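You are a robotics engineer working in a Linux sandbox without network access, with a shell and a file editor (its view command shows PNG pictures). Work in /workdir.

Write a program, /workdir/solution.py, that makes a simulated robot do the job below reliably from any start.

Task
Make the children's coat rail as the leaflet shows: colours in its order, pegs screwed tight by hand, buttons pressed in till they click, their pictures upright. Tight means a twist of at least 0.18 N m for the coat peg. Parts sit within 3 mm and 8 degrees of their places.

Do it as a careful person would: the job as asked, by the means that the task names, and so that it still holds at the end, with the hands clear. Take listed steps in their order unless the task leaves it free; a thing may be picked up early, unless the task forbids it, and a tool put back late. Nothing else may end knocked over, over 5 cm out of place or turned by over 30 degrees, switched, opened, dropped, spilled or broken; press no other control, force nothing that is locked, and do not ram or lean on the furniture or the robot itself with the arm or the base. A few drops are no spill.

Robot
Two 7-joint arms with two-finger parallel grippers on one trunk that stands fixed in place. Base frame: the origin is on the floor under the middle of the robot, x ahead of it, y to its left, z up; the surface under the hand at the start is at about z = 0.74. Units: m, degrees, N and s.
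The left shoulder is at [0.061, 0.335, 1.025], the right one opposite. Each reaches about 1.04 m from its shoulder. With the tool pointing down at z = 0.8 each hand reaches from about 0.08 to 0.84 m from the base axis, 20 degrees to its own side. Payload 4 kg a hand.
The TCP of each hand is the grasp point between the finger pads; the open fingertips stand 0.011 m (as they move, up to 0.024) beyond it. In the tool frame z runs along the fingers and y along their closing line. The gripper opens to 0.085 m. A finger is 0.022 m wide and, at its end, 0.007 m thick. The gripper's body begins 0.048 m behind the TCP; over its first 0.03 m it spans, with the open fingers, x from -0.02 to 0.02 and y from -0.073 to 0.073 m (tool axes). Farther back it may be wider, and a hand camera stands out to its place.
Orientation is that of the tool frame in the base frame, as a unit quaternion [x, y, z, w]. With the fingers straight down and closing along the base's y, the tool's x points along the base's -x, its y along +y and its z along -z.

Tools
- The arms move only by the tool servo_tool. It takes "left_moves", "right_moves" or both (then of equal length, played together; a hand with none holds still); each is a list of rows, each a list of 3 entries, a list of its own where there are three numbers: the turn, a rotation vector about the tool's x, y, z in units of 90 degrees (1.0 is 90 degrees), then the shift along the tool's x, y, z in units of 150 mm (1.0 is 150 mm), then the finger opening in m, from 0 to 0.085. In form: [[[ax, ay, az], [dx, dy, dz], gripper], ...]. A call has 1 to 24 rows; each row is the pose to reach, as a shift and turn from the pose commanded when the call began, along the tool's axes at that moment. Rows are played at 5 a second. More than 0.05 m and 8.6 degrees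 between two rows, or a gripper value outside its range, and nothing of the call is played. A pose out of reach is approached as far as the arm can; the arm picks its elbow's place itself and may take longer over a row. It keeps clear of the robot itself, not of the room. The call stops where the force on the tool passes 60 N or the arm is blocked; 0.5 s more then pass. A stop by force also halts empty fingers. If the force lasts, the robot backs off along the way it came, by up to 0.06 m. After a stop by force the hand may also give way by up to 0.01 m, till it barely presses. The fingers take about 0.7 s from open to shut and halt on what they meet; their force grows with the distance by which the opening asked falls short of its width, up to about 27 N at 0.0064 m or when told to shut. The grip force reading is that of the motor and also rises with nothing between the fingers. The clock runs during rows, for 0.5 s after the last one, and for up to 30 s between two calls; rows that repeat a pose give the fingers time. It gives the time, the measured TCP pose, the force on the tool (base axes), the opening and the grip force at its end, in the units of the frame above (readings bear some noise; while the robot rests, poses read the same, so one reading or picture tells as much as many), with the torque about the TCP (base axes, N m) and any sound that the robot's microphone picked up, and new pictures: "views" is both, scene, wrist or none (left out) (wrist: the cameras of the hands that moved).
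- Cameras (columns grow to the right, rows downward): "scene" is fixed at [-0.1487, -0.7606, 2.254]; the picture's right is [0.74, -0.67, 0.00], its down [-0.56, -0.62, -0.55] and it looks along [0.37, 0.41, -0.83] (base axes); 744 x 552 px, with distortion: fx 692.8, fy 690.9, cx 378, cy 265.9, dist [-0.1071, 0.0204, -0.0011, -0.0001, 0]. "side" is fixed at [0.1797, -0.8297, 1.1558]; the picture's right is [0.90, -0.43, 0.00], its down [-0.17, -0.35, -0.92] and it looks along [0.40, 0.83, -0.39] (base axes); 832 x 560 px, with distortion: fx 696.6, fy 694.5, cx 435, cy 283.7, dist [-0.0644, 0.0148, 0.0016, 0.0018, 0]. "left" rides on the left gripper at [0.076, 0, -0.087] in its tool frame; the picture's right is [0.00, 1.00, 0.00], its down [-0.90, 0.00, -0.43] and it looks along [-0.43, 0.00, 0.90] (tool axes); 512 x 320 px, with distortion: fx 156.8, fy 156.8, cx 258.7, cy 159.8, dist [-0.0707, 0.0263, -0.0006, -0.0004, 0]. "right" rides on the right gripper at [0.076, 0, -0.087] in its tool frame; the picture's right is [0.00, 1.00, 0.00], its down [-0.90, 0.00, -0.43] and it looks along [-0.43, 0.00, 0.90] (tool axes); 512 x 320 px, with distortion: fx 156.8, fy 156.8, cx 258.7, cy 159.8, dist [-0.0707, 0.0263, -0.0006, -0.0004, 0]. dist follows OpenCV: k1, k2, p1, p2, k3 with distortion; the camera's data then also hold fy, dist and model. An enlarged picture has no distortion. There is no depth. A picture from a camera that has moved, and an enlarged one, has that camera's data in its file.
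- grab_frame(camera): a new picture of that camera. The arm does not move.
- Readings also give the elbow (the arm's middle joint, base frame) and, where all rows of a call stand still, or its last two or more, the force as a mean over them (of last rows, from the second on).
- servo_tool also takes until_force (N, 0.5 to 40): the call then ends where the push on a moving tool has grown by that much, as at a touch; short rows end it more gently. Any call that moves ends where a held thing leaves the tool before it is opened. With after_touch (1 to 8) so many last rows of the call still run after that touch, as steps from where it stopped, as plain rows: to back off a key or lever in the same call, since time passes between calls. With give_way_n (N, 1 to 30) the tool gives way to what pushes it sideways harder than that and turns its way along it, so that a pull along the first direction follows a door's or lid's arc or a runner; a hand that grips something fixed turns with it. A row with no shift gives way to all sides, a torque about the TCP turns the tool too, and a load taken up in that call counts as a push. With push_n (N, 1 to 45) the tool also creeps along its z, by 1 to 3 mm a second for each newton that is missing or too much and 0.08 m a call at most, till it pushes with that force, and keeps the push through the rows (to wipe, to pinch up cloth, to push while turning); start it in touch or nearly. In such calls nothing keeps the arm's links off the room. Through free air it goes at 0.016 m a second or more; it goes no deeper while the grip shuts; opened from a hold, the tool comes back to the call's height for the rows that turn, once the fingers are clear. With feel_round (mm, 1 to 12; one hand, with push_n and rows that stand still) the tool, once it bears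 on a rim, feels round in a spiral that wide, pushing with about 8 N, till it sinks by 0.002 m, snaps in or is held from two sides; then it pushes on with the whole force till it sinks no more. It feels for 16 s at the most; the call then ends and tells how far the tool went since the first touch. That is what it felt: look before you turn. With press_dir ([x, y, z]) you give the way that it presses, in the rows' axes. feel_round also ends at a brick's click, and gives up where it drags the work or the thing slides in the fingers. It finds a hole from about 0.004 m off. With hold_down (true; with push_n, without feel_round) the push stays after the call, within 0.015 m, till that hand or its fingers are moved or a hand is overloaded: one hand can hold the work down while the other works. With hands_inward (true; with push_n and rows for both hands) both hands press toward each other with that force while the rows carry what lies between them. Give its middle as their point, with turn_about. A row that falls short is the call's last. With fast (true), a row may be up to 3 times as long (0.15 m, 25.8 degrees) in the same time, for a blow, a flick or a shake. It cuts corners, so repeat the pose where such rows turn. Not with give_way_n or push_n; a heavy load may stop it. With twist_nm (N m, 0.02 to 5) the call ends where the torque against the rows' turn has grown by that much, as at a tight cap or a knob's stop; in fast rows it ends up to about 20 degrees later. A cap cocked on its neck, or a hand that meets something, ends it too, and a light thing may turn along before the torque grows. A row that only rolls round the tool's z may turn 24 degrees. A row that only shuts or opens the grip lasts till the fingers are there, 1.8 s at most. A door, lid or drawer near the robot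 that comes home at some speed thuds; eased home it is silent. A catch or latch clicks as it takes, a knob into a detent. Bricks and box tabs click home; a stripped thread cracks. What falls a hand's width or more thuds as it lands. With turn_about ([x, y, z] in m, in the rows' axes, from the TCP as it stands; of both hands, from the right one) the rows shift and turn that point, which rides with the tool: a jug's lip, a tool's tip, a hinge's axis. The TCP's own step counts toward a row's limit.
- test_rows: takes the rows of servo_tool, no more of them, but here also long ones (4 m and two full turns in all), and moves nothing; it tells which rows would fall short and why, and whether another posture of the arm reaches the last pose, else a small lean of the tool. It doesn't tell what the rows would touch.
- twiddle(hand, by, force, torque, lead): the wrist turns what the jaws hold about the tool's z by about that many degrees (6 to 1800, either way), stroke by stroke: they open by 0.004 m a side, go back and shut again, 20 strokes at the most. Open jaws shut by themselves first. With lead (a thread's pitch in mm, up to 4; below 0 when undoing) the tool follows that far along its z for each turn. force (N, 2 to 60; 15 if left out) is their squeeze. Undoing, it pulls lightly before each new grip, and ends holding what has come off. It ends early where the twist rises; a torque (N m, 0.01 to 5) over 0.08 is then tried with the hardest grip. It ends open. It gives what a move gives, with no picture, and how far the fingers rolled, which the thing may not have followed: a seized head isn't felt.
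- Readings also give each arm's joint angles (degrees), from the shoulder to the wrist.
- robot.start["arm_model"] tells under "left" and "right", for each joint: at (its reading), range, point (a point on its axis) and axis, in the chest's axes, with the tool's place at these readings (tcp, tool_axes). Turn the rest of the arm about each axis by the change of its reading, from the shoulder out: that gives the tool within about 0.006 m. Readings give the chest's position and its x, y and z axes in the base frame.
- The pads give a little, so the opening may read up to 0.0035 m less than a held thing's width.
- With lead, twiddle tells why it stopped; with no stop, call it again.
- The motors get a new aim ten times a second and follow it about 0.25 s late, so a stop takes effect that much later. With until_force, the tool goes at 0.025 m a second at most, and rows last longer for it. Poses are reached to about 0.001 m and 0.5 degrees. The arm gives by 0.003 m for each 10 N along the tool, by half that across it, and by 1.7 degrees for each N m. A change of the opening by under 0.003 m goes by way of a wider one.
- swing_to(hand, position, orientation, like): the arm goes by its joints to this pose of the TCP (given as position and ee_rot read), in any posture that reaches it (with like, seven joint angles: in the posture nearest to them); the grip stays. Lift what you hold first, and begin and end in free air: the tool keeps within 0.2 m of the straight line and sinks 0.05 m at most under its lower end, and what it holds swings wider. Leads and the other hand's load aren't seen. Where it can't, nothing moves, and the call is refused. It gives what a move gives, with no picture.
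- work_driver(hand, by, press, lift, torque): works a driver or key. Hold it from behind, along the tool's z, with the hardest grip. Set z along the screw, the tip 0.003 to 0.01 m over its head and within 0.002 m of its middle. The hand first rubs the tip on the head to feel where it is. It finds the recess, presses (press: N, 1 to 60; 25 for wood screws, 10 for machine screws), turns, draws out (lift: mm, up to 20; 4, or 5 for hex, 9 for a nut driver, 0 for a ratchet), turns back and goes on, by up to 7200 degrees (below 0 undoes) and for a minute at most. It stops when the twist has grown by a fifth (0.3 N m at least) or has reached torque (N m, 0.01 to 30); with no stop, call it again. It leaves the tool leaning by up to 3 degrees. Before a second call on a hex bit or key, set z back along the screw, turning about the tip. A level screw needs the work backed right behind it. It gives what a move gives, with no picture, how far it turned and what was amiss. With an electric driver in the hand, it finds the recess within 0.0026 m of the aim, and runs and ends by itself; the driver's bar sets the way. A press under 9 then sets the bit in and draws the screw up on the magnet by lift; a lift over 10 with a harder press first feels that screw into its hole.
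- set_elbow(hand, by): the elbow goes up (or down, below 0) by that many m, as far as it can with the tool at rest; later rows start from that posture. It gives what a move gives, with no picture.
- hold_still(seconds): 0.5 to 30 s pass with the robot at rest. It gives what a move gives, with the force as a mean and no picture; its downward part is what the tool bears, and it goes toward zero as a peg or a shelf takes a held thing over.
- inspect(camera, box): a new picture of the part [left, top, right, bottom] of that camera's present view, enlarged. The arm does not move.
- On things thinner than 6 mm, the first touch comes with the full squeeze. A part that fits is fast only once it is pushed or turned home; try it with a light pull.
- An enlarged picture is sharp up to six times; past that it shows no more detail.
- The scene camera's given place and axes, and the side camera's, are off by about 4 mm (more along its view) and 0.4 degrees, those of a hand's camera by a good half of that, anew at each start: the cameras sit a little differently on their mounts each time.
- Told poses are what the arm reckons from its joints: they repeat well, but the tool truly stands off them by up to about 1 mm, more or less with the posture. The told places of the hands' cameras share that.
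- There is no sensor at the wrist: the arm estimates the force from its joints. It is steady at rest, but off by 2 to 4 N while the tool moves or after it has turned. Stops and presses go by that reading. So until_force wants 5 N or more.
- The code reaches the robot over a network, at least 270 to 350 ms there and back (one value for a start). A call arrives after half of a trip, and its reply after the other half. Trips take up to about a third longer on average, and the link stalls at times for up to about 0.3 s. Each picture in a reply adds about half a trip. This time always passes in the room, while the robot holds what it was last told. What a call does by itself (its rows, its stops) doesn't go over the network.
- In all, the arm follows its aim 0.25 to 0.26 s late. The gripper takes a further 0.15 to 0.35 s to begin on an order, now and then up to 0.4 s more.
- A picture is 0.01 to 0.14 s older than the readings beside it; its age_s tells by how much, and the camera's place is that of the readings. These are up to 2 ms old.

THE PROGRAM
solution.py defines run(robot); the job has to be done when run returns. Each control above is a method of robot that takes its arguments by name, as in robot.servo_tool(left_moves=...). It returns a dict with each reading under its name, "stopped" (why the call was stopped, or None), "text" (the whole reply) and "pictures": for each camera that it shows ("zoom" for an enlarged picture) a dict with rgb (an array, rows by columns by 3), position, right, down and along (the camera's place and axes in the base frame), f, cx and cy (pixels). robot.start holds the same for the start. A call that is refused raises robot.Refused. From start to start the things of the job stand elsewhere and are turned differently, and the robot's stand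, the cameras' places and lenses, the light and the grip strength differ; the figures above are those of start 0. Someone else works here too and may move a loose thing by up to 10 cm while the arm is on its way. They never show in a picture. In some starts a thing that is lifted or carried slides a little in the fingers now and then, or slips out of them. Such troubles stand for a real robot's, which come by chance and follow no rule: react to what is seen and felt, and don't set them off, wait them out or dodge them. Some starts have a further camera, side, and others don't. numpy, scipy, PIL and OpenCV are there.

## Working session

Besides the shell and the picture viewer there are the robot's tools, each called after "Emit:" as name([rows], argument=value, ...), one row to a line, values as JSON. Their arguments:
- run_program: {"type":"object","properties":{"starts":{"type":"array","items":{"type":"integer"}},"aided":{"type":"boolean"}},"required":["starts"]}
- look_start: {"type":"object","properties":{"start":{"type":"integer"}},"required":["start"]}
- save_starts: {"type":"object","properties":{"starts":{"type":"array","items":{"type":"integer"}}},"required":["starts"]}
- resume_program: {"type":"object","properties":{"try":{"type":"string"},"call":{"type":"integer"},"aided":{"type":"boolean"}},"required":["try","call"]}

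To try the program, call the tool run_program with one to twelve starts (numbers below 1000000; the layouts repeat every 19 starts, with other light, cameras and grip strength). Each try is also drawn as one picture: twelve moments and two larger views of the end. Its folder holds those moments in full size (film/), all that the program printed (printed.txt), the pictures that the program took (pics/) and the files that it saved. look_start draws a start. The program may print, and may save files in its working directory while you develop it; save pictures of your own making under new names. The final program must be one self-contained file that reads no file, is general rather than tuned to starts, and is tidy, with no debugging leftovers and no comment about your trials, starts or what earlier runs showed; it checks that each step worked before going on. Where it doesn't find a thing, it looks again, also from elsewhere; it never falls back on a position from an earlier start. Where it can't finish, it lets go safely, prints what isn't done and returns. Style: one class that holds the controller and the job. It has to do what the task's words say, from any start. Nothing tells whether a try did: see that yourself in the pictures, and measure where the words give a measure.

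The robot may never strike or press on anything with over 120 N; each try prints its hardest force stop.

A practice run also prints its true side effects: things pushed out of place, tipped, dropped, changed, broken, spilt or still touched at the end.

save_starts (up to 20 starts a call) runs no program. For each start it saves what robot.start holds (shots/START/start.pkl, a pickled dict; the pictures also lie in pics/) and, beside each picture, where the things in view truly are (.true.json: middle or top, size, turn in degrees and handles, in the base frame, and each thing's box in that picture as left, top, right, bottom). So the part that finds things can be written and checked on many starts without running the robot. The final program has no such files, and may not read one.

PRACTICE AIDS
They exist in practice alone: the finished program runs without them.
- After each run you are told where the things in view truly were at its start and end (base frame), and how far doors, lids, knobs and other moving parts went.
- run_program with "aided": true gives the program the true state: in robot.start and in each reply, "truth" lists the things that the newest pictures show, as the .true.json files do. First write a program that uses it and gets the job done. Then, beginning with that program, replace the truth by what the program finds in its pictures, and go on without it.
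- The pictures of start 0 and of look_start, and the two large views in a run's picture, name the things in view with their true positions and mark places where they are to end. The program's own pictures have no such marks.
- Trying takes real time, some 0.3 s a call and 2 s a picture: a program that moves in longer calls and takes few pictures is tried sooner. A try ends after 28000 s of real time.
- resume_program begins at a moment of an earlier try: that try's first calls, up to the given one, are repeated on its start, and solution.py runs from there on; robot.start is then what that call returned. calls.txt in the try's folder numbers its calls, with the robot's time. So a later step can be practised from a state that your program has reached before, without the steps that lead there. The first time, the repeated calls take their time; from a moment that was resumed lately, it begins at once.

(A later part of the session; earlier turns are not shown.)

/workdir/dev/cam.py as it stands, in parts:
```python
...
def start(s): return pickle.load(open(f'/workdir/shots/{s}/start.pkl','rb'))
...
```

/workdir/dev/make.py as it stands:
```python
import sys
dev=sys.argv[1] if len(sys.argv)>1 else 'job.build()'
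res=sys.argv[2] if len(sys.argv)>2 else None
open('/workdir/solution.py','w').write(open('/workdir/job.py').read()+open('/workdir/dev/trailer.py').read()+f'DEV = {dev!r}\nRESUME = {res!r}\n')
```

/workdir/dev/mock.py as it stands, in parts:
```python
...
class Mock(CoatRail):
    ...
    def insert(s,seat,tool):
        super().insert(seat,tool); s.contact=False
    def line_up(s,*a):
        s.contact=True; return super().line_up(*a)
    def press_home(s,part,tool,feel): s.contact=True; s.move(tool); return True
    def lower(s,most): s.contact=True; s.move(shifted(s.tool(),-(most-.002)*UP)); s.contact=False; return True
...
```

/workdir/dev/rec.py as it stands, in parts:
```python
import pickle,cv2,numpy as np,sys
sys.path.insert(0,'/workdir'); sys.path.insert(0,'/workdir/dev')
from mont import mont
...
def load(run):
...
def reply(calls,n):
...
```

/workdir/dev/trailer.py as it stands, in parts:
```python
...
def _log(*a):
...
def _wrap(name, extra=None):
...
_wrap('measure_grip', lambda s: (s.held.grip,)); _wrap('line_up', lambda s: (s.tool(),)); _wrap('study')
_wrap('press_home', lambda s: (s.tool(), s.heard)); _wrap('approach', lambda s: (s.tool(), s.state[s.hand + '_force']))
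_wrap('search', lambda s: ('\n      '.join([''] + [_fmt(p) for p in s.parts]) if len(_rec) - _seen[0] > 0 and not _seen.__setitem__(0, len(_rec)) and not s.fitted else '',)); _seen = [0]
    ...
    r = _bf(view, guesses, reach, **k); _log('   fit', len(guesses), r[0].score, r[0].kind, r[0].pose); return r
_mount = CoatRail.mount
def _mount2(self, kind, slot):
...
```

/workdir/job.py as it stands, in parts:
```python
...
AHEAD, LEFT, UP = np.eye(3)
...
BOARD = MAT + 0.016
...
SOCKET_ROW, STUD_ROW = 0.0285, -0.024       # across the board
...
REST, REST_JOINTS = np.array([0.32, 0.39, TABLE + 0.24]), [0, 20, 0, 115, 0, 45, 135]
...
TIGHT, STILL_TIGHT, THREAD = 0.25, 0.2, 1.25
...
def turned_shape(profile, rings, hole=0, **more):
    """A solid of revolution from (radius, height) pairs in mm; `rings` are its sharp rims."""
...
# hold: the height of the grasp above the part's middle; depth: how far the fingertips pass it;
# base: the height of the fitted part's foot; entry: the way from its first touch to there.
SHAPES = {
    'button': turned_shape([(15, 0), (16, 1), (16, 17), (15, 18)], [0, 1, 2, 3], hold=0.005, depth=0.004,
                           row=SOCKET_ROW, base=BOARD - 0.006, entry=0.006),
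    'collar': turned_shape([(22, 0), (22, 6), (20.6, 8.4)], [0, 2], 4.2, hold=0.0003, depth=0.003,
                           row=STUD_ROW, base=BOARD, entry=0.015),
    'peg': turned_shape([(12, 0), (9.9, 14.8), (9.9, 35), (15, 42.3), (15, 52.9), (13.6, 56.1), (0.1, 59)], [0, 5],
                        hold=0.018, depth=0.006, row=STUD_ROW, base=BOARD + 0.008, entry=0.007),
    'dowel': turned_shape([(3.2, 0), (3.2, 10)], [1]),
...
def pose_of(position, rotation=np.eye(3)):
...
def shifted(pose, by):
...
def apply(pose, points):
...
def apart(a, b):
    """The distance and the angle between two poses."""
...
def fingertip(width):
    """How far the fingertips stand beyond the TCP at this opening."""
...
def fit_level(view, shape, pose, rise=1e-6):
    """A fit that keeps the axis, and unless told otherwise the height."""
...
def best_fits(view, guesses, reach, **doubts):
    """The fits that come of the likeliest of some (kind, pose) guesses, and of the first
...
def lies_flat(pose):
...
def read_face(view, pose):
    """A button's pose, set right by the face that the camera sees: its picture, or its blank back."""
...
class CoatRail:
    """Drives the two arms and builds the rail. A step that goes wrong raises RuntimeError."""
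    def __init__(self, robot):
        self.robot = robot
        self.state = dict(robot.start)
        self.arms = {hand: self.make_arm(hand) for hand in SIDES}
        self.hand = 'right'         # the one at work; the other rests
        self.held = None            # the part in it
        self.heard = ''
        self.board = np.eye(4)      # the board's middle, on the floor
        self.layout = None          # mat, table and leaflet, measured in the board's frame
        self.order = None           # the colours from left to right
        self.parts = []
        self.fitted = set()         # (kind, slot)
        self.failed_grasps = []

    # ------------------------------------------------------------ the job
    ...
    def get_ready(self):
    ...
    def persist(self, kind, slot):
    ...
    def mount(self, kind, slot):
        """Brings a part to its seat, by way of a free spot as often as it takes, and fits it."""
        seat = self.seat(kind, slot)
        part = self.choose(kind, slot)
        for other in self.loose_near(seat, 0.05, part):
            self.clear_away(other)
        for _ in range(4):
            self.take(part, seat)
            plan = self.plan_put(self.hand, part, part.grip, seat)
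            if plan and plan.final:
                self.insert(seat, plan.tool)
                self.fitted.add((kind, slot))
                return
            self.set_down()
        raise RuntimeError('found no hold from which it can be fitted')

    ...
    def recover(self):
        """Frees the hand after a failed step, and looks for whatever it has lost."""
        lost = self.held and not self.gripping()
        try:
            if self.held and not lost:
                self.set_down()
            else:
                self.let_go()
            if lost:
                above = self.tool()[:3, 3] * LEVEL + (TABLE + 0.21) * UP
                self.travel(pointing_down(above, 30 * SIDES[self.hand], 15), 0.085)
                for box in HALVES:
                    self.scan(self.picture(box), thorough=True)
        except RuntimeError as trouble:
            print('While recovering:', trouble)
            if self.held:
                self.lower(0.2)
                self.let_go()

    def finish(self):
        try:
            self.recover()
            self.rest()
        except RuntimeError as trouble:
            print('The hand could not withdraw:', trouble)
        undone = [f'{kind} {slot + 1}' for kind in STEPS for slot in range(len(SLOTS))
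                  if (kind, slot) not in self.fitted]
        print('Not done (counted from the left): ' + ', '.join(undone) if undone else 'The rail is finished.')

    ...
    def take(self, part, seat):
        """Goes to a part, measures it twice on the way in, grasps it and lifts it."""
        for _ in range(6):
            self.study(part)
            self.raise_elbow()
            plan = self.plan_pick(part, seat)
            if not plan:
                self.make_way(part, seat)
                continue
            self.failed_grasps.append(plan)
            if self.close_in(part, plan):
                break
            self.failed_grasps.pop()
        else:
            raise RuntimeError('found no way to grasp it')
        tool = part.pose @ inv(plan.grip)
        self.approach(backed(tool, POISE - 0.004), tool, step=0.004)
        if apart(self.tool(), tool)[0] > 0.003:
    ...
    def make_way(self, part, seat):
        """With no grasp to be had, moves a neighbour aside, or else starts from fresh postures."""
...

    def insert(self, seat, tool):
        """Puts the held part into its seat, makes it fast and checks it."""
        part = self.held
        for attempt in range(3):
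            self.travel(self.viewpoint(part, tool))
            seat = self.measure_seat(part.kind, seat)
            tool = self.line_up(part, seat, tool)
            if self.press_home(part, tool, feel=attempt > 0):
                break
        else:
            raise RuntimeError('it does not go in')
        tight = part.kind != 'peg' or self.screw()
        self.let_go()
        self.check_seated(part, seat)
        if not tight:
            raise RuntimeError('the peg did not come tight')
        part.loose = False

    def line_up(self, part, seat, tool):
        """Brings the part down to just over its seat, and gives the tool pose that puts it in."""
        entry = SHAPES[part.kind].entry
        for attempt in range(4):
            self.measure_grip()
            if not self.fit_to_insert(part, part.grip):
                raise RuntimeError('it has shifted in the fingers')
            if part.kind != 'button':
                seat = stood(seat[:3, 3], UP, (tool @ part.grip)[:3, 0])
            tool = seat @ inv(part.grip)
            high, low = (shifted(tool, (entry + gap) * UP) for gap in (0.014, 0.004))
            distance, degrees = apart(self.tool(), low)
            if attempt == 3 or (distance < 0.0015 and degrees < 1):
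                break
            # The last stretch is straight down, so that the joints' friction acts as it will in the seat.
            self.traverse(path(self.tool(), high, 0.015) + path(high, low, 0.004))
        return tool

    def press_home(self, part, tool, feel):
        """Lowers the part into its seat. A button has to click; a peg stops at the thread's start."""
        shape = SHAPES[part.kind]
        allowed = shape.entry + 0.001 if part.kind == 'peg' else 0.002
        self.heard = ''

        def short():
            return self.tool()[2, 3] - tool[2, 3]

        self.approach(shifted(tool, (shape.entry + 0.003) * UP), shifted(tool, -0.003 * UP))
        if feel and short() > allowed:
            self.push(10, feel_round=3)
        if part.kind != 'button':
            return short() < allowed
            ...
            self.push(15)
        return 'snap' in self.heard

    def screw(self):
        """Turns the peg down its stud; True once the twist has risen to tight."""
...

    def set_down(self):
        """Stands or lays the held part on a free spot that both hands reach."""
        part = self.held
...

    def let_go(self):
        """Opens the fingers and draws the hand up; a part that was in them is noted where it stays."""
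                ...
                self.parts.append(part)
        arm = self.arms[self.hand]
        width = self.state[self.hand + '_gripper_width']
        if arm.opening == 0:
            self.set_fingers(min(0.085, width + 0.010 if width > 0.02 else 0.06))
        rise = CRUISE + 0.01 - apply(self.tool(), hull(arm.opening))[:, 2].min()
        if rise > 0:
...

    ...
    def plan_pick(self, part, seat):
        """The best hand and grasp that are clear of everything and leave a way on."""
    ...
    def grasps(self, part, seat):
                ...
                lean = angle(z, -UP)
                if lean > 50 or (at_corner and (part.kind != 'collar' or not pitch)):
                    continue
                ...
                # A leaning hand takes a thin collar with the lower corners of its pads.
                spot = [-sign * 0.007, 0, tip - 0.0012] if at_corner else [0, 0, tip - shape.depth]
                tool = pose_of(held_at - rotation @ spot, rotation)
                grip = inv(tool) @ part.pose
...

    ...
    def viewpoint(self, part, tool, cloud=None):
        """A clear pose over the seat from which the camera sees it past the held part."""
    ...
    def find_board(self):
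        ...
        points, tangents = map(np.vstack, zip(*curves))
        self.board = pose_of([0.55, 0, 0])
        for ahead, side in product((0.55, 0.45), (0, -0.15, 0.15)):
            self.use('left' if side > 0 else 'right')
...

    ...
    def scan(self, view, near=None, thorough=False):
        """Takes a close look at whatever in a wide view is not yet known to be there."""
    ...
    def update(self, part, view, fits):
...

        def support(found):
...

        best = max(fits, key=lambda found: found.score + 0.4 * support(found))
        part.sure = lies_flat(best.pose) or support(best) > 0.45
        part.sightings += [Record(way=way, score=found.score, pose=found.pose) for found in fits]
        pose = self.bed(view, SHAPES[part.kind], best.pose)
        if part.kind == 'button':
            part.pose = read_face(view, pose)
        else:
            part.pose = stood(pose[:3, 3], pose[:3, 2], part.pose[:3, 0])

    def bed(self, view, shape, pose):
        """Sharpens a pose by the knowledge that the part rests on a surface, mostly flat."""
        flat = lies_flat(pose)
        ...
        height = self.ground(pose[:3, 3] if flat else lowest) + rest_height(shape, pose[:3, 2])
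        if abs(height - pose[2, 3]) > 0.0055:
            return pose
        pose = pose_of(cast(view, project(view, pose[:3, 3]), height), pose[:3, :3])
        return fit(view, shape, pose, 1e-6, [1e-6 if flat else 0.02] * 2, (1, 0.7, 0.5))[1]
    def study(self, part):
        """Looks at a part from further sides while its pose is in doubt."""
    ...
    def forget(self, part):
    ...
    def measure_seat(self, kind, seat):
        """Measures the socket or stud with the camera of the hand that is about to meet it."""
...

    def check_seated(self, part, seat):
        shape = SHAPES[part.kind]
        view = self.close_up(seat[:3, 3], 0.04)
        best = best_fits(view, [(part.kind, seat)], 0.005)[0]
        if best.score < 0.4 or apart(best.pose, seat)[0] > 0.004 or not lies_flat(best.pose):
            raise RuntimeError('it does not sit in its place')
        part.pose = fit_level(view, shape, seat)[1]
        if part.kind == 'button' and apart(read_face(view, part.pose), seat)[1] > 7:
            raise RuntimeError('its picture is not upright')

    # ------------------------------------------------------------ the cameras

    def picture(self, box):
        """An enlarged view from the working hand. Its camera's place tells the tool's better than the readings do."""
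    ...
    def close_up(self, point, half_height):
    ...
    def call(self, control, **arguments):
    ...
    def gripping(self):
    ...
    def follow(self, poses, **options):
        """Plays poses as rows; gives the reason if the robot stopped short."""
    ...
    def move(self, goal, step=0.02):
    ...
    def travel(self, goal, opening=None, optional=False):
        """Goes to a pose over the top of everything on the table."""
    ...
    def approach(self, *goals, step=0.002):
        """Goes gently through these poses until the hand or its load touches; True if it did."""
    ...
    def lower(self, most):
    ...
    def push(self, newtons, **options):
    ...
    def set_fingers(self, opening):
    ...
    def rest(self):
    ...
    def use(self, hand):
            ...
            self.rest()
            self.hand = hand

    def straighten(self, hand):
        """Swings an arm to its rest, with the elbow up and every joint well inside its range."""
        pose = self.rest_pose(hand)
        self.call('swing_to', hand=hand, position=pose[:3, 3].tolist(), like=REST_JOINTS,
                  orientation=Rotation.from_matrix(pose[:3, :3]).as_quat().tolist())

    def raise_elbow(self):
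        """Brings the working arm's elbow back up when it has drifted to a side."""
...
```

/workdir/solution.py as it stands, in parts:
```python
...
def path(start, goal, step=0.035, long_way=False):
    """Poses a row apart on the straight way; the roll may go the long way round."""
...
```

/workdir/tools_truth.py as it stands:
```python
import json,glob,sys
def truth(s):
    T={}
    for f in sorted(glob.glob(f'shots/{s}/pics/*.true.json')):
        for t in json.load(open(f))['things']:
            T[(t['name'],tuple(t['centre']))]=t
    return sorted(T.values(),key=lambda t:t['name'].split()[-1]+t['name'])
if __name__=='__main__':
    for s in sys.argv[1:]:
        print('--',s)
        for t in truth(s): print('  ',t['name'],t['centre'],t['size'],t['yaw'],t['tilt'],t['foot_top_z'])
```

```bash
cd /workdir && cp job.py dev/job_v2b.py && python3 - <<'E'
s=open('job.py').read()
def rep(a,b):
    global s
    assert s.count(a)==1,(s.count(a),a)
    s=s.replace(a,b)
rep("""    'peg': turned_shape([(12, 0), (9.9, 14.8), (9.9, 35), (15, 42.3), (15, 52.9), (13.6, 56.1), (0.1, 59)], [0, 5],
                        hold=0.018, depth=0.006, row=STUD_ROW, base=BOARD + 0.008, entry=0.007),""",
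"""    'peg': turned_shape([(12, 0), (12, 1.5), (9.7, 13.7), (9.5, 34.2), (15, 42.2), (15, 53.1), (13.6, 56.7), (8.6, 59)],
                        [0, 6], hold=0.018, depth=0.006, row=STUD_ROW, base=BOARD + 0.008, entry=0.007),""")
rep("""        self.board = np.eye(4)      # the board's middle, on the floor
""","""        self.board = pose_of([0.55, 0, 0])      # the board's middle, on the floor; a guess until it is seen
""")
rep("""        self.board = pose_of([0.55, 0, 0])
        for ahead""","""        for ahead""")
rep("""        self.failed_grasps = []
""","""        self.flaws = []             # what is amiss with parts that cannot be taken out again
        self.failed_grasps = []
""")
rep("""                self.insert(seat, plan.tool)
                self.fitted.add((kind, slot))
                return
""","""                flaw = self.insert(seat, plan.tool)
                self.flaws += [f'{kind} {slot + 1} ({flaw})'] if flaw else []
                self.fitted.add((kind, slot))
                part.loose = False
                return
""")
rep("""        lost = self.held and not self.gripping()
        try:""","""        lost = None if self.gripping() else self.held
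        try:""")
rep("""                    self.scan(self.picture(box), thorough=True)
        except""","""                    self.scan(self.picture(box), thorough=lost.kind == 'peg')
        except""")
rep("""                  if (kind, slot) not in self.fitted]
        print""","""                  if (kind, slot) not in self.fitted] + self.flaws
        print""")
rep("""        for _ in range(6):
            self.study(part)
            self.raise_elbow()
            plan = self.plan_pick(part, seat)
            if not plan:
                self.make_way(part, seat)
                continue
""","""        for attempt in range(6):
            self.study(part)
            self.raise_elbow()
            plan = self.plan_pick(part, seat)
            if not plan:
                part.sure = False
                if attempt % 2:
                    self.make_way(part, seat)
                continue
""")
a=s.index("    def insert(self, seat, tool):"); b=s.index("    def line_up(")
s=s[:a]+'''    def insert(self, seat, tool):
        """Puts the held part into its seat, makes it fast and checks it; gives any flaw that has to stay."""
        part = self.held
        for attempt in range(3):
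            self.travel(self.viewpoint(part, tool))
            seat = self.measure_seat(part.kind, seat)
            tool = self.line_up(part, seat, tool)
            if self.enter(part, tool, feel=attempt > 0):
                break
        else:
            raise RuntimeError('it does not go in')
        tight = part.kind != 'peg' or self.screw()
        around = self.tool()
        self.let_go()
        flaw = self.check_seated(part, seat) if tight else 'it does not come tight'
        if flaw and 'snap' not in self.heard and (part.kind != 'peg' or self.unscrew(part, around)):
            raise RuntimeError(flaw)
        if part.kind == 'button' and 'snap' not in self.heard:
            self.press(seat)
            return self.check_seated(part, seat) if 'snap' in self.heard else 'it does not click'
        return flaw

'''+s[b:]
a=s.index("    def press_home("); b=s.index("    def screw(")
s=s[:a]+'''    def enter(self, part, tool, feel):
        """Lowers the part into its seat; True if it went in. A peg stops at the thread's start."""
        shape = SHAPES[part.kind]
        self.heard = ''

        def entered():
            return 'snap' in self.heard or self.tool()[2, 3] - tool[2, 3] < shape.proud

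        self.approach(shifted(tool, (shape.entry + 0.003) * UP), shifted(tool, -0.003 * UP))
        if feel and not entered():
            self.push(10, feel_round=3)
        return entered()

    def press(self, seat):
        """Presses on a button with the shut fingertips, harder each time, until it clicks."""
        over = pose_of(apply(seat, (SHAPES['button'].half + fingertip(0) + 0.012) * UP), self.tool()[:3, :3])
        self.set_fingers(0)
        self.move(over)
        self.lower(0.018)
        for newtons in (15, 25, 40):
            if 'snap' not in self.heard:
                self.push(newtons)
        self.let_go()

'''+s[b:]
rep('''    def set_down(self):
''','''    def unscrew(self, part, around):
        """Goes back round a peg that does not sit right and undoes it; True once it is in the hand."""
        self.approach(around, step=0.004)
        self.held = part
        for _ in range(3):
            self.call('twiddle', hand=self.hand, by=-900, force=60, torque=1, lead=-THREAD)
            if self.gripping():
                self.arms[self.hand].opening = 0
                self.forget(part)
                return True
        self.held = None
        self.let_go()
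        return False

    def set_down(self):
''')
rep('''        arm = self.arms[self.hand]
        width = self.state[self.hand + '_gripper_width']
        if arm.opening == 0:
            self.set_fingers(min(0.085, width + 0.010 if width > 0.02 else 0.06))
        rise''','''        arm = self.arms[self.hand]
        width = self.state[self.hand + '_gripper_width']
        if arm.opening == 0 and width > 0.01:
            self.set_fingers(min(0.085, width + 0.010))
        rise''')
rep('''                spot = [-sign * 0.007, 0, tip - 0.0012] if at_corner else [0, 0, tip - shape.depth]
''','''                depth = (shape.depth - 0.004 * np.sin(np.radians(pitch))) / np.cos(np.radians(pitch))
                spot = [-sign * 0.007, 0, tip - depth] if at_corner else [0, 0, tip - shape.depth]
''')
rep("(at_corner and (part.kind != 'collar' or not pitch))","(at_corner and (part.kind != 'collar' or not 0 < pitch < 35))")
rep('''        part.sure = lies_flat(best.pose) or support(best) > 0.45
        part.sightings += [Record(way=way, score=found.score, pose=found.pose) for found in fits]
        pose = self.bed(view, SHAPES[part.kind], best.pose)
''','''        pose = self.bed(view, SHAPES[part.kind], best.pose)
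        part.sure = (pose is not None and lies_flat(pose)) or support(best) > 0.45
        part.sightings += [Record(way=way, score=found.score, pose=found.pose) for found in fits]
        pose = best.pose if pose is None else pose
''')
rep('''        """Sharpens a pose by the knowledge that the part rests on a surface, mostly flat."""''',
'''        """Sharpens a pose by the knowledge that the part rests on a surface; None if it seems to be higher up."""''')
rep('''        if abs(height - pose[2, 3]) > 0.0055:
            return pose
''','''        if pose[2, 3] > height + 0.0055:
            return None
''')
a=s.index("    def check_seated("); b=s.index("    # ------------------------------------------------------------ the cameras")
s=s[:a]+'''    def check_seated(self, part, seat):
        """What is wrong, if anything, with a part that has been put into its seat."""
        view = self.close_up(seat[:3, 3], 0.04)
        best = best_fits(view, [(part.kind, seat)], 0.005)[0]
        if best.score < 0.4 or apart(best.pose, seat)[0] > 0.004 or not lies_flat(best.pose):
            return 'it does not sit in its place'
        part.pose = fit_level(view, SHAPES[part.kind], seat)[1]
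        if part.kind == 'button' and apart(read_face(view, part.pose), seat)[1] > 7:
            return 'its picture is not upright'
        return None

'''+s[b:]
rep('''# base: the height of the fitted part's foot; entry: the way from its first touch to there.''',
'''# base: the height of the fitted part's foot; entry: the way from its first touch to there;
# proud: how much of that way may be left before it is pressed or screwed home.''')
rep("base=BOARD - 0.006, entry=0.006)","base=BOARD - 0.006, entry=0.006, proud=0.0035)")
rep("base=BOARD, entry=0.015)","base=BOARD, entry=0.015, proud=0.002)")
rep("[0, 6], hold=0.018, depth=0.006, row=STUD_ROW, base=BOARD + 0.008, entry=0.007)","[0, 6], hold=0.018, depth=0.006,\n                        row=STUD_ROW, base=BOARD + 0.008, entry=0.007, proud=0.008)")
rep('''        self.call('swing_to', hand=hand, position=pose[:3, 3].tolist(), like=REST_JOINTS,
                  orientation=Rotation.from_matrix(pose[:3, :3]).as_quat().tolist())
''','''        self.hand = hand
        try:
            self.call('swing_to', hand=hand, position=pose[:3, 3].tolist(), like=REST_JOINTS,
                      orientation=Rotation.from_matrix(pose[:3, :3]).as_quat().tolist())
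        except RuntimeError:
            self.rest()
''')
open('job.py','w').write(s)
E
for r in 011_start0 011_start4 011_start16; do grep 'press_home' runs/$r/log.txt | python3 -c "
import sys,re
for l in sys.stdin:
    m=re.findall(r'<\[([^\]]*)\]',l); print(l.split()[5][:3], round(float(m[2].split()[2])-float(m[1].split()[2]),1), end='; ')
print()"; done; grep -h 'twiddle' runs/011_start*/log.txt | grep rose | awk '{print $(NF-13),$(NF-12),$(NF-11)}' | tr '\n' ';'
```

```text
but 0.1; but 1.7; but 0.3; but 1.1; but 0.7; col 0.5; col -0.2; col 0.2; col -0.1; col 0.0; peg 4.2; peg 3.7; peg 3.8; peg 4.4; peg 3.9; 
but -1.2; but 1.7; but 1.4; but 0.7; but 0.4; but 0.9; but 0.6; but 0.7; col -0.3; col -0.1; col 0.3; col 0.1; col 0.3; peg 3.3; peg 3.2; peg 4.0; peg 3.5; peg 4.2; 
but 1.0; but 1.1; but -0.1; but 0.0; but 0.3; col 0.4; col 0.4; col 0.0; col -0.3; col 1.1; peg 3.5; peg 3.1; peg 3.2; peg 3.6; peg 3.1; 
None 630.0000 [;630.0000 [ 17.;535.0000 [ 34.;529.0000 [ 25.;538.0000 [ 17.;630.0000 [ 1.;None 631.0000 [;None 525.0000 [;558.0000 [ 33.;644.0000 [ 40.;None 630.0000 [;None 630.0000 [;535.0000 [ 35.;[ 25. 42.;539.0000 [ 16.;
```

```bash
cd /workdir && python3 - <<'E'
s=open('job.py').read()
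a="""                self.push(newtons)
        self.let_go()
"""
assert s.count(a)==1
s=s.replace(a,a+"        self.set_fingers(0.05)\n")
open('job.py','w').write(s)
t=open('dev/trailer.py').read()
t=t.replace("_wrap('press_home',","_wrap('press', lambda s: (s.heard,)); _wrap('unscrew'); _wrap('enter',")
t=t.replace("_mount = CoatRail.mount","""_cs = CoatRail.check_seated
_mount = CoatRail.mount""").replace("_cs = CoatRail.check_seated\n","")
open('dev/trailer.py','w').write(t)
m=open('dev/mock.py').read()
m=m.replace("def press_home(s,part,tool,feel): s.contact=True; s.move(tool); return True","def enter(s,part,tool,feel): s.contact=True; s.move(tool); s.heard='snap'; return True")
m=m.replace("super().insert(seat,tool); s.contact=False","r=super().insert(seat,tool); s.contact=False; return r")
open('dev/mock.py','w').write(m)
E
export OMP_NUM_THREADS=1 OPENBLAS_NUM_THREADS=1; (python3 dev/mock.py 0 1 2 3 4 5 6 7 8 > /tmp/m1.txt 2>&1 &  python3 dev/mock.py 9 10 11 12 13 14 15 16 17 18 > /tmp/m2.txt 2>&1; wait); cat /tmp/m1.txt /tmp/m2.txt
```

```text
The rail is finished.
## 0 picks 21 calls 270 sim 1244 cpu 18
The rail is finished.
## 1 picks 22 calls 279 sim 1270 cpu 15
The rail is finished.
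## 2 picks 22 calls 277 sim 1276 cpu 20
    HIT -0.0039 [ 0.781 -0.206  0.811] traverse take
The rail is finished.
## 3 picks 18 calls 231 sim 1161 cpu 14
The rail is finished.
## 4 picks 19 calls 240 sim 1163 cpu 13
The rail is finished.
## 5 picks 22 calls 270 sim 1226 cpu 15
The rail is finished.
## 6 picks 19 calls 241 sim 1181 cpu 14
The rail is finished.
## 7 picks 22 calls 272 sim 1234 cpu 16
The rail is finished.
## 8 picks 23 calls 294 sim 1302 cpu 17
The rail is finished.
## 9 picks 18 calls 228 sim 1131 cpu 12
The rail is finished.
## 10 picks 22 calls 275 sim 1264 cpu 18
The rail is finished.
## 11 picks 23 calls 295 sim 1320 cpu 24
    pick grecol l s lean9 pitch18 yaw14 c12.3 5s [0.504 0.255 0.753]
The rail is finished.
## 12 picks 24 calls 299 sim 1304 cpu 17
The rail is finished.
## 13 picks 23 calls 292 sim 1310 cpu 17
The rail is finished.
## 14 picks 19 calls 245 sim 1200 cpu 14
The rail is finished.
## 15 picks 22 calls 277 sim 1261 cpu 17
The rail is finished.
## 16 picks 21 calls 265 sim 1244 cpu 19
The rail is finished.
## 17 picks 20 calls 249 sim 1174 cpu 13
The rail is finished.
## 18 picks 24 calls 303 sim 1326 cpu 17
```

```bash
cd /workdir && cat > dev/scen1.py <<'E'
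job.get_ready()
def once(job, name, fn):
    def g(*a, **k):
        delattr(job, name); return fn(*a, **k)
    setattr(job, name, g)
def shallow(part, tool, feel, job=job):
    job.heard = ''; job.approach(shifted(tool, 0.009 * UP), shifted(tool, 0.003 * UP)); return True
def with_drop(job, kind, slot):
    def traverse(poses):
        if job.held and norm((poses[-1] - job.tool())[:2, 3]) > 0.08:
            del job.traverse
            part, arm = job.held, job.arms[job.hand]; job.held = None
            job.follow(poses[:int(len(poses) * 0.6) + 1]); job.set_fingers(0.06); job.set_fingers(0); job.held = part
            _log('DROPPED', job.tool())
        CoatRail.traverse(job, poses)
    job.traverse = traverse; job.persist(kind, slot); vars(job).pop('traverse', None)
once(job, 'enter', shallow); job.persist('button', 2)
with_drop(job, 'button', 1)
with_drop(job, 'collar', 2)
def flawed(part, seat, job=job):
    CoatRail.check_seated(job, part, seat); return 'test flaw'
once(job, 'check_seated', flawed)
with_drop(job, 'peg', 2)
job.finish()
E
python3 dev/make.py "$(cat dev/scen1.py)"
```

```text
(no output)
```

Emit:
run_program(starts=[9,2,7], aided=true)

```text
start 9: the program crashed; ended at 148 s after 124 calls; force stops 0; side effects: none; picture: runs/012_start9/film.png
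truly, at the start (base frame, m): red collar middle [0.38, 0.169, 0.744], turned -112.0 degrees; yellow collar middle [0.509, 0.522, 0.744], turned 81.0 degrees; green collar middle [0.414, 0.04, 0.744], turned 130.0 degrees; blue collar middle [0.449, 0.304, 0.751], turned 11.0 degrees; purple collar middle [0.667, 0.474, 0.744], turned -88.0 degrees; coat peg middle [0.655, 0.236, 0.779], turned 133.0 degrees; red heart button middle [0.633, -0.325, 0.759], turned -65.0 degrees; coat peg middle [0.659, 0.102, 0.779], turned -43.0 degrees; yellow mushroom button middle [0.471, -0.259, 0.759], turned 165.0 degrees; coat peg middle [0.664, -0.005, 0.779], turned -67.0 degrees; green tree button middle [0.593, -0.25, 0.759], turned -80.0 degrees; coat peg middle [0.657, -0.085, 0.779], turned 114.0 degrees; blue boat button middle [0.741, -0.253, 0.759], turned 150.0 degrees; coat peg middle [0.671, -0.151, 0.779], turned -57.0 degrees; purple house button middle [0.561, -0.402, 0.749], turned -143.0 degrees; peg board middle [0.563, 0.035, 0.765], turned -90.0 degrees
truly, at the end (base frame, m): red collar middle [0.38, 0.169, 0.744], turned -112.0 degrees; yellow collar middle [0.509, 0.522, 0.744], turned 81.0 degrees; green collar middle [0.414, 0.04, 0.744], turned 130.0 degrees; blue collar middle [0.449, 0.304, 0.751], turned 11.0 degrees; purple collar middle [0.667, 0.474, 0.744], turned -88.0 degrees; coat peg middle [0.655, 0.236, 0.779], turned 133.0 degrees; red heart button middle [0.633, -0.325, 0.759], turned -65.0 degrees; coat peg middle [0.659, 0.102, 0.779], turned -43.0 degrees; yellow mushroom button middle [0.471, -0.259, 0.759], turned 165.0 degrees; coat peg middle [0.664, -0.005, 0.779], turned -67.0 degrees; green tree button middle [0.593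, -0.25, 0.759], turned -80.0 degrees; coat peg middle [0.657, -0.085, 0.779], turned 114.0 degrees; blue boat button middle [0.741, -0.253, 0.759], turned 150.0 degrees; coat peg middle [0.671, -0.151, 0.779], turned -57.0 degrees; purple house button middle [0.561, -0.402, 0.749], turned -143.0 degrees; orange toddler top middle [0.879, 0.418, 0.764], its own corners (two of the hem, then the upper outer ends) [[0.892, 0.514, 0.745], [0.967, 0.332, 0.743], [0.903, 0.375, 0.748], [0.824, 0.413, 0.743]], the middle of its top edge [0.944, 0.442, 0.741], 20% lying open
Traceback (most recent call last):
  File "solution.py", line 1473, in run
    exec(DEV)
    ~~~~^^^^^
  File "<string>", line 17, in <module>
  File "solution.py", line 501, in persist
    self.mount(kind, slot)
    ~~~~~~~~~~^^^^^^^^^^^^
  File "solution.py", line 1452, in _mount2
    _pk.dump({k: v for k, v in vars(self).items() if k not in ('robot', 'state')}, open(f'ck_{len(_rec)}.pkl', 'wb')); _log('=== MOUNT', kind, slot)
    ~~~~~~~~^^^^^^^^^^^^^^^^^^^^^^^^^^^^^^^^^^^^^^^^^^^^^^^^^^^^^^^^^^^^^^^^^^^^^^^^^^^^^^^^^^^^^^^^^^^^^^^^^^^^^^^^^
AttributeError: Can't get local object 'once.<locals>.g'

start 2: the program crashed; ended at 148 s after 129 calls; force stops 0; side effects: none; picture: runs/012_start2/film.png
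truly, at the start (base frame, m): red collar middle [0.723, 0.387, 0.754], turned 51.0 degrees; yellow collar middle [0.622, 0.381, 0.754], turned -127.0 degrees; green collar middle [0.418, 0.153, 0.744], turned -27.0 degrees; blue collar middle [0.681, 0.103, 0.754], turned -18.0 degrees; purple collar middle [0.632, 0.486, 0.744], turned 0.0 degrees; coat peg middle [0.752, 0.254, 0.779], turned -18.0 degrees; red heart button middle [0.644, -0.374, 0.755], turned 149.0 degrees; coat peg middle [0.742, 0.168, 0.779], turned -20.0 degrees; yellow mushroom button middle [0.535, -0.233, 0.759], turned 57.0 degrees; coat peg middle [0.685, -0.073, 0.779], turned 127.0 degrees; green tree button middle [0.605, -0.24, 0.759], turned -99.0 degrees; coat peg middle [0.729, -0.126, 0.779], turned 14.0 degrees; blue boat button middle [0.765, -0.264, 0.756], turned 179.0 degrees; coat peg middle [0.786, -0.206, 0.769], turned 78.0 degrees; purple house button middle [0.572, -0.352, 0.759], turned 23.0 degrees; peg board middle [0.563, 0.035, 0.765], turned -90.0 degrees
truly, at the end (base frame, m): red collar middle [0.723, 0.387, 0.754], turned 51.0 degrees; yellow collar middle [0.622, 0.381, 0.754], turned -127.0 degrees; green collar middle [0.418, 0.153, 0.744], turned -27.0 degrees; blue collar middle [0.681, 0.103, 0.754], turned -18.0 degrees; purple collar middle [0.632, 0.486, 0.744], turned 0.0 degrees; coat peg middle [0.752, 0.254, 0.779], turned -18.0 degrees; red heart button middle [0.644, -0.374, 0.755], turned 149.0 degrees; coat peg middle [0.742, 0.168, 0.779], turned -20.0 degrees; yellow mushroom button middle [0.535, -0.233, 0.759], turned 57.0 degrees; coat peg middle [0.685, -0.073, 0.779], turned 127.0 degrees; green tree button middle [0.605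, -0.24, 0.759], turned -99.0 degrees; coat peg middle [0.729, -0.126, 0.779], turned 14.0 degrees; blue boat button middle [0.765, -0.264, 0.756], turned 179.0 degrees; coat peg middle [0.786, -0.206, 0.769], turned 78.0 degrees; purple house button middle [0.572, -0.352, 0.759], turned 23.0 degrees; orange toddler top middle [0.879, 0.418, 0.764], its own corners (two of the hem, then the upper outer ends) [[0.892, 0.514, 0.745], [0.967, 0.332, 0.743], [0.903, 0.375, 0.748], [0.824, 0.412, 0.743]], the middle of its top edge [0.945, 0.442, 0.741], 20% lying open
Traceback (most recent call last):
  File "solution.py", line 1473, in run
    exec(DEV)
    ~~~~^^^^^
  File "<string>", line 17, in <module>
  File "solution.py", line 501, in persist
    self.mount(kind, slot)
    ~~~~~~~~~~^^^^^^^^^^^^
  File "solution.py", line 1452, in _mount2
    _pk.dump({k: v for k, v in vars(self).items() if k not in ('robot', 'state')}, open(f'ck_{len(_rec)}.pkl', 'wb')); _log('=== MOUNT', kind, slot)
    ~~~~~~~~^^^^^^^^^^^^^^^^^^^^^^^^^^^^^^^^^^^^^^^^^^^^^^^^^^^^^^^^^^^^^^^^^^^^^^^^^^^^^^^^^^^^^^^^^^^^^^^^^^^^^^^^^
AttributeError: Can't get local object 'once.<locals>.g'

start 7: the program crashed; ended at 159 s after 129 calls; force stops 0; side effects: none; picture: runs/012_start7/film.png
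truly, at the start (base frame, m): red collar middle [0.677, 0.287, 0.754], turned 122.0 degrees; yellow collar middle [0.727, 0.078, 0.754], turned -150.0 degrees; green collar middle [0.409, 0.045, 0.744], turned 6.0 degrees; blue collar middle [0.476, 0.403, 0.754], turned 81.0 degrees; purple collar middle [0.757, 0.475, 0.744], turned 92.0 degrees; coat peg middle [0.746, 0.218, 0.779], turned 24.0 degrees; red heart button middle [0.633, -0.325, 0.759], turned -65.0 degrees; coat peg middle [0.656, 0.078, 0.779], turned 170.0 degrees; yellow mushroom button middle [0.518, -0.25, 0.759], turned -125.0 degrees; coat peg middle [0.665, 0.006, 0.779], turned 18.0 degrees; green tree button middle [0.593, -0.25, 0.759], turned -80.0 degrees; coat peg middle [0.653, -0.087, 0.779], turned 94.0 degrees; blue boat button middle [0.779, -0.223, 0.749], turned -119.0 degrees; coat peg middle [0.757, -0.115, 0.779], turned 62.0 degrees; purple house button middle [0.553, -0.325, 0.759], turned -110.0 degrees; peg board middle [0.563, 0.035, 0.765], turned -90.0 degrees
truly, at the end (base frame, m): red collar middle [0.677, 0.287, 0.754], turned 122.0 degrees; yellow collar middle [0.727, 0.078, 0.754], turned -150.0 degrees; green collar middle [0.409, 0.045, 0.744], turned 6.0 degrees; blue collar middle [0.476, 0.403, 0.754], turned 81.0 degrees; purple collar middle [0.757, 0.475, 0.744], turned 92.0 degrees; coat peg middle [0.746, 0.218, 0.779], turned 24.0 degrees; red heart button middle [0.633, -0.325, 0.759], turned -65.0 degrees; coat peg middle [0.656, 0.078, 0.779], turned 170.0 degrees; yellow mushroom button middle [0.518, -0.25, 0.759], turned -125.0 degrees; coat peg middle [0.665, 0.006, 0.779], turned 18.0 degrees; green tree button middle [0.593, -0.25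, 0.759], turned -80.0 degrees; coat peg middle [0.653, -0.087, 0.779], turned 94.0 degrees; blue boat button middle [0.779, -0.223, 0.749], turned -119.0 degrees; coat peg middle [0.757, -0.115, 0.779], turned 62.0 degrees; purple house button middle [0.553, -0.325, 0.759], turned -110.0 degrees; orange toddler top middle [0.879, 0.418, 0.764], its own corners (two of the hem, then the upper outer ends) [[0.892, 0.514, 0.745], [0.967, 0.332, 0.743], [0.903, 0.375, 0.748], [0.824, 0.412, 0.743]], the middle of its top edge [0.945, 0.442, 0.741], 20% lying open
Traceback (most recent call last):
  File "solution.py", line 1473, in run
    exec(DEV)
    ~~~~^^^^^
  File "<string>", line 17, in <module>
  File "solution.py", line 501, in persist
    self.mount(kind, slot)
    ~~~~~~~~~~^^^^^^^^^^^^
  File "solution.py", line 1452, in _mount2
    _pk.dump({k: v for k, v in vars(self).items() if k not in ('robot', 'state')}, open(f'ck_{len(_rec)}.pkl', 'wb')); _log('=== MOUNT', kind, slot)
    ~~~~~~~~^^^^^^^^^^^^^^^^^^^^^^^^^^^^^^^^^^^^^^^^^^^^^^^^^^^^^^^^^^^^^^^^^^^^^^^^^^^^^^^^^^^^^^^^^^^^^^^^^^^^^^^^^
AttributeError: Can't get local object 'once.<locals>.g'
```

```bash
cd /workdir && sed -i "s/if k not in ('robot', 'state')}/if k not in ('robot', 'state') and not callable(v)}/" dev/trailer.py && python3 dev/make.py "$(cat dev/scen1.py)" && cat > dev/replay.py <<'E'
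"""Dry run of solution.py against the recorded replies of a run, as long as the calls agree in kind."""
import sys,os,runpy; sys.path.insert(0,'/workdir/dev')
from rec import load,reply
s,c=load(sys.argv[1])
class R:
    start=s; n=0
    class Refused(Exception): pass
    def __getattr__(r,name):
        def f(**k):
            r.n+=1
            if r.n>=len(c) or c[r.n][0]!=name: print('diverged at',r.n,name); sys.exit()
            return reply(c,r.n)
        return f
os.makedirs('/tmp/replay',exist_ok=True); os.chdir('/tmp/replay'); runpy.run_path('/workdir/solution.py')['run'](R())
E
python3 dev/replay.py 012_start9; tail -22 /tmp/replay/log.txt | cut -c1-200
```

```text
diverged at 125 servo_tool
 104   126.6 examine right (button,collar) blue [ 0.7436 -0.2532  0.756 ] -> [blue button <[ 743.  -252.4  759. ] z[-0.  0.  1.] b-119.0>] cpu0.1
 105   126.6 examine_dowel right [ 0.6941 -0.1757  0.755 ] -> None cpu0.0
 107   126.6 examine_dowel right [ 0.6941 -0.1042  0.755 ] -> None cpu0.0
 111   135.3    fit 2 0.7562 collar <[451.2 305.6 748.4] z[-0.46 -0.    0.89] b-0.1>
 111   135.3    fit 74 0.7562 collar <[451.2 305.6 748.4] z[-0.46 -0.    0.89] b-0.1>
 111   135.3 examine left (button,collar) blue [0.4488 0.3046 0.756 ] -> [blue collar <[448.5 305.5 753.8] z[-0.46 -0.    0.89] b-0.1>?] cpu0.3
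 113   135.3    fit 2 0.5414 collar <[514.5 530.8 736.5] z[-0.01 -0.03  1.  ] b-0.1>
 113   135.3    fit 74 0.4660 button <[497.8 517.  754.8] z[-0.26 -0.26  0.93] b-6.4>
 113   135.3 examine left (button,collar) yellow [0.4884 0.5118 0.756 ] -> [yellow collar <[509.7 524.4 744.2] z[ 0. -0.  1.] b-0.1>] cpu0.3
 116   140.8    fit 1 0.8729 peg <[656.3 237.1 778.8] z[-0.01  0.    1.  ] b-0.0>
 116   140.8 examine left (peg) None [0.656  0.236  0.7795] -> [None peg <[655.5 237.2 779.5] z[-0. -0.  1.] b-0.0>] cpu0.1
 117   140.8 examine_dowel left [0.6934 0.1866 0.755 ] -> None cpu0.0
 121   145.2 examine_dowel left [0.6934 0.246  0.755 ] -> None cpu0.0
 122   145.2 examine_dowel left [0.6932 0.1761 0.755 ] -> None cpu0.0
 124   145.2    fit 2 0.7955 collar <[666.9 475.1 744.2] z[ 0.01 -0.    1.  ] b0.0>
 124   145.2 examine left (button,collar) purple [0.6626 0.4647 0.756 ] -> [purple collar <[666.9 475.2 744.2] z[ 0. -0.  1.] b0.0>] cpu0.1
 124   145.2 search left  -> None 
      [yellow button <[ 473.3 -257.5  759. ] z[-0.  0.  1.] cpu6.2
 124   145.2 === MOUNT button 2
 124   145.2 search left  -> None  cpu0.0
 124   145.2 study left [green button <[ 594.9 -248.9  759. ] z[-0.  0.  1.] b10.0>] -> None cpu0.0
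 124   145.2 plan_pick left [green button <[ 594.9 -248.9  759. ] z[-0.  0.  1.] b10.0>] <[592.5  36.1 769. ] z[0. 0. 1.] b0.2> -> {hand=right tool=<[ 594.9 -248.9  783.5] z[ 0. -0. -1.] b135.0> direc
```

Emit:
run_program(starts=[9,2,7], aided=true)

```text
start 9: the program ran to its end; ended at 904 s after 359 calls; force stops 0; side effects: none; picture: runs/013_start9/film.png
truly, at the start (base frame, m): red collar middle [0.38, 0.169, 0.744], turned -112.0 degrees; yellow collar middle [0.509, 0.522, 0.744], turned 81.0 degrees; green collar middle [0.414, 0.04, 0.744], turned 130.0 degrees; blue collar middle [0.449, 0.304, 0.751], turned 11.0 degrees; purple collar middle [0.667, 0.474, 0.744], turned -88.0 degrees; coat peg middle [0.655, 0.236, 0.779], turned 133.0 degrees; red heart button middle [0.633, -0.325, 0.759], turned -65.0 degrees; coat peg middle [0.659, 0.102, 0.779], turned -43.0 degrees; yellow mushroom button middle [0.471, -0.259, 0.759], turned 165.0 degrees; coat peg middle [0.664, -0.005, 0.779], turned -67.0 degrees; green tree button middle [0.593, -0.25, 0.759], turned -80.0 degrees; coat peg middle [0.657, -0.085, 0.779], turned 114.0 degrees; blue boat button middle [0.741, -0.253, 0.759], turned 150.0 degrees; coat peg middle [0.671, -0.151, 0.779], turned -57.0 degrees; purple house button middle [0.561, -0.402, 0.749], turned -143.0 degrees; peg board middle [0.563, 0.035, 0.765], turned -90.0 degrees
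truly, at the end (base frame, m): red collar middle [0.38, 0.169, 0.744], turned -112.0 degrees; yellow collar middle [0.509, 0.522, 0.744], turned 81.0 degrees; green collar middle [0.539, 0.035, 0.77], turned 121.0 degrees; blue collar middle [0.449, 0.304, 0.751], turned 11.0 degrees; purple collar middle [0.667, 0.474, 0.744], turned -88.0 degrees; coat peg middle [0.39, 0.0, 0.769], turned 56.0 degrees; red heart button middle [0.633, -0.325, 0.759], turned -65.0 degrees; coat peg middle [0.54, 0.035, 0.804], turned -56.0 degrees; yellow mushroom button middle [0.592, 0.123, 0.769], turned -90.0 degrees; coat peg middle [0.664, -0.005, 0.779], turned -67.0 degrees; green tree button middle [0.592, 0.035, 0.769], turned -89.0 degrees; coat peg middle [0.657, -0.085, 0.779], turned 114.0 degrees; blue boat button middle [0.741, -0.253, 0.759], turned 150.0 degrees; coat peg middle [0.671, -0.151, 0.779], turned -57.0 degrees; purple house button middle [0.561, -0.402, 0.749], turned -143.0 degrees
yellow place, button: servo_tool was refused: row 1 steps farther than a row can; nothing moved
green place, collar: servo_tool was refused: row 1 steps farther than a row can; nothing moved
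green place, peg: servo_tool was refused: row 1 steps farther than a row can; nothing moved
green place, peg: it is not where it was
green place, peg: test flaw
Not done (counted from the left): button 1, button 4, button 5, collar 1, collar 2, collar 4, collar 5, peg 1, peg 2, peg 4, peg 5

start 2: the program ran to its end; ended at 878 s after 353 calls; force stops 0; side effects: none; picture: runs/013_start2/film.png
truly, at the start (base frame, m): red collar middle [0.723, 0.387, 0.754], turned 51.0 degrees; yellow collar middle [0.622, 0.381, 0.754], turned -127.0 degrees; green collar middle [0.418, 0.153, 0.744], turned -27.0 degrees; blue collar middle [0.681, 0.103, 0.754], turned -18.0 degrees; purple collar middle [0.632, 0.486, 0.744], turned 0.0 degrees; coat peg middle [0.752, 0.254, 0.779], turned -18.0 degrees; red heart button middle [0.644, -0.374, 0.755], turned 149.0 degrees; coat peg middle [0.742, 0.168, 0.779], turned -20.0 degrees; yellow mushroom button middle [0.535, -0.233, 0.759], turned 57.0 degrees; coat peg middle [0.685, -0.073, 0.779], turned 127.0 degrees; green tree button middle [0.605, -0.24, 0.759], turned -99.0 degrees; coat peg middle [0.729, -0.126, 0.779], turned 14.0 degrees; blue boat button middle [0.765, -0.264, 0.756], turned 179.0 degrees; coat peg middle [0.786, -0.206, 0.769], turned 78.0 degrees; purple house button middle [0.572, -0.352, 0.759], turned 23.0 degrees; peg board middle [0.563, 0.035, 0.765], turned -90.0 degrees
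truly, at the end (base frame, m): red collar middle [0.723, 0.387, 0.754], turned 51.0 degrees; yellow collar middle [0.622, 0.381, 0.754], turned -127.0 degrees; green collar middle [0.479, 0.083, 0.754], turned -43.0 degrees; blue collar middle [0.681, 0.103, 0.754], turned -18.0 degrees; purple collar middle [0.632, 0.486, 0.744], turned 0.0 degrees; coat peg middle [0.54, 0.035, 0.804], turned 17.0 degrees; red heart button middle [0.644, -0.376, 0.755], turned 149.0 degrees; coat peg middle [0.338, 0.003, 0.769], turned 150.0 degrees; yellow mushroom button middle [0.592, 0.123, 0.769], turned -91.0 degrees; coat peg middle [0.685, -0.073, 0.779], turned 127.0 degrees; green tree button middle [0.592, 0.035, 0.769], turned -88.0 degrees; coat peg middle [0.729, -0.126, 0.779], turned 14.0 degrees; blue boat button middle [0.767, -0.264, 0.755], turned 179.0 degrees; coat peg middle [0.786, -0.206, 0.769], turned 78.0 degrees; purple house button middle [0.572, -0.352, 0.759], turned 23.0 degrees
yellow place, button: servo_tool was refused: row 1 steps farther than a row can; nothing moved
green place, collar: it is not where it was
green place, collar: it is not where it was
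green place, collar: it is not where it was
green place, collar: servo_tool was refused: row 1 steps farther than a row can; nothing moved
green place, peg: servo_tool was refused: row 1 steps farther than a row can; nothing moved
green place, peg: test flaw
Not done (counted from the left): button 1, button 4, button 5, collar 1, collar 2, collar 3, collar 4, collar 5, peg 1, peg 2, peg 4, peg 5

start 7: the program ran to its end; ended at 867 s after 325 calls; force stops 0; side effects: none; picture: runs/013_start7/film.png
truly, at the start (base frame, m): red collar middle [0.677, 0.287, 0.754], turned 122.0 degrees; yellow collar middle [0.727, 0.078, 0.754], turned -150.0 degrees; green collar middle [0.409, 0.045, 0.744], turned 6.0 degrees; blue collar middle [0.476, 0.403, 0.754], turned 81.0 degrees; purple collar middle [0.757, 0.475, 0.744], turned 92.0 degrees; coat peg middle [0.746, 0.218, 0.779], turned 24.0 degrees; red heart button middle [0.633, -0.325, 0.759], turned -65.0 degrees; coat peg middle [0.656, 0.078, 0.779], turned 170.0 degrees; yellow mushroom button middle [0.518, -0.25, 0.759], turned -125.0 degrees; coat peg middle [0.665, 0.006, 0.779], turned 18.0 degrees; green tree button middle [0.593, -0.25, 0.759], turned -80.0 degrees; coat peg middle [0.653, -0.087, 0.779], turned 94.0 degrees; blue boat button middle [0.779, -0.223, 0.749], turned -119.0 degrees; coat peg middle [0.757, -0.115, 0.779], turned 62.0 degrees; purple house button middle [0.553, -0.325, 0.759], turned -110.0 degrees; peg board middle [0.563, 0.035, 0.765], turned -90.0 degrees
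truly, at the end (base frame, m): red collar middle [0.677, 0.287, 0.754], turned 122.0 degrees; yellow collar middle [0.727, 0.078, 0.754], turned -150.0 degrees; green collar middle [0.539, 0.035, 0.77], turned -8.0 degrees; blue collar middle [0.476, 0.403, 0.754], turned 81.0 degrees; purple collar middle [0.757, 0.475, 0.744], turned 92.0 degrees; coat peg middle [0.388, -0.001, 0.769], turned -171.0 degrees; red heart button middle [0.633, -0.325, 0.759], turned -65.0 degrees; coat peg middle [0.539, 0.035, 0.804], turned 158.0 degrees; yellow mushroom button middle [0.591, 0.123, 0.769], turned -89.0 degrees; coat peg middle [0.665, 0.006, 0.779], turned 18.0 degrees; green tree button middle [0.591, 0.035, 0.769], turned -90.0 degrees; coat peg middle [0.653, -0.087, 0.779], turned 94.0 degrees; blue boat button middle [0.779, -0.223, 0.749], turned -119.0 degrees; coat peg middle [0.757, -0.115, 0.779], turned 62.0 degrees; purple house button middle [0.553, -0.325, 0.759], turned -110.0 degrees
yellow place, button: servo_tool was refused: row 1 steps farther than a row can; nothing moved
green place, collar: servo_tool was refused: row 1 steps farther than a row can; nothing moved
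green place, peg: servo_tool was refused: row 1 steps farther than a row can; nothing moved
green place, peg: test flaw
Not done (counted from the left): button 1, button 4, button 5, collar 1, collar 2, collar 4, collar 5, peg 1, peg 2, peg 4, peg 5
```

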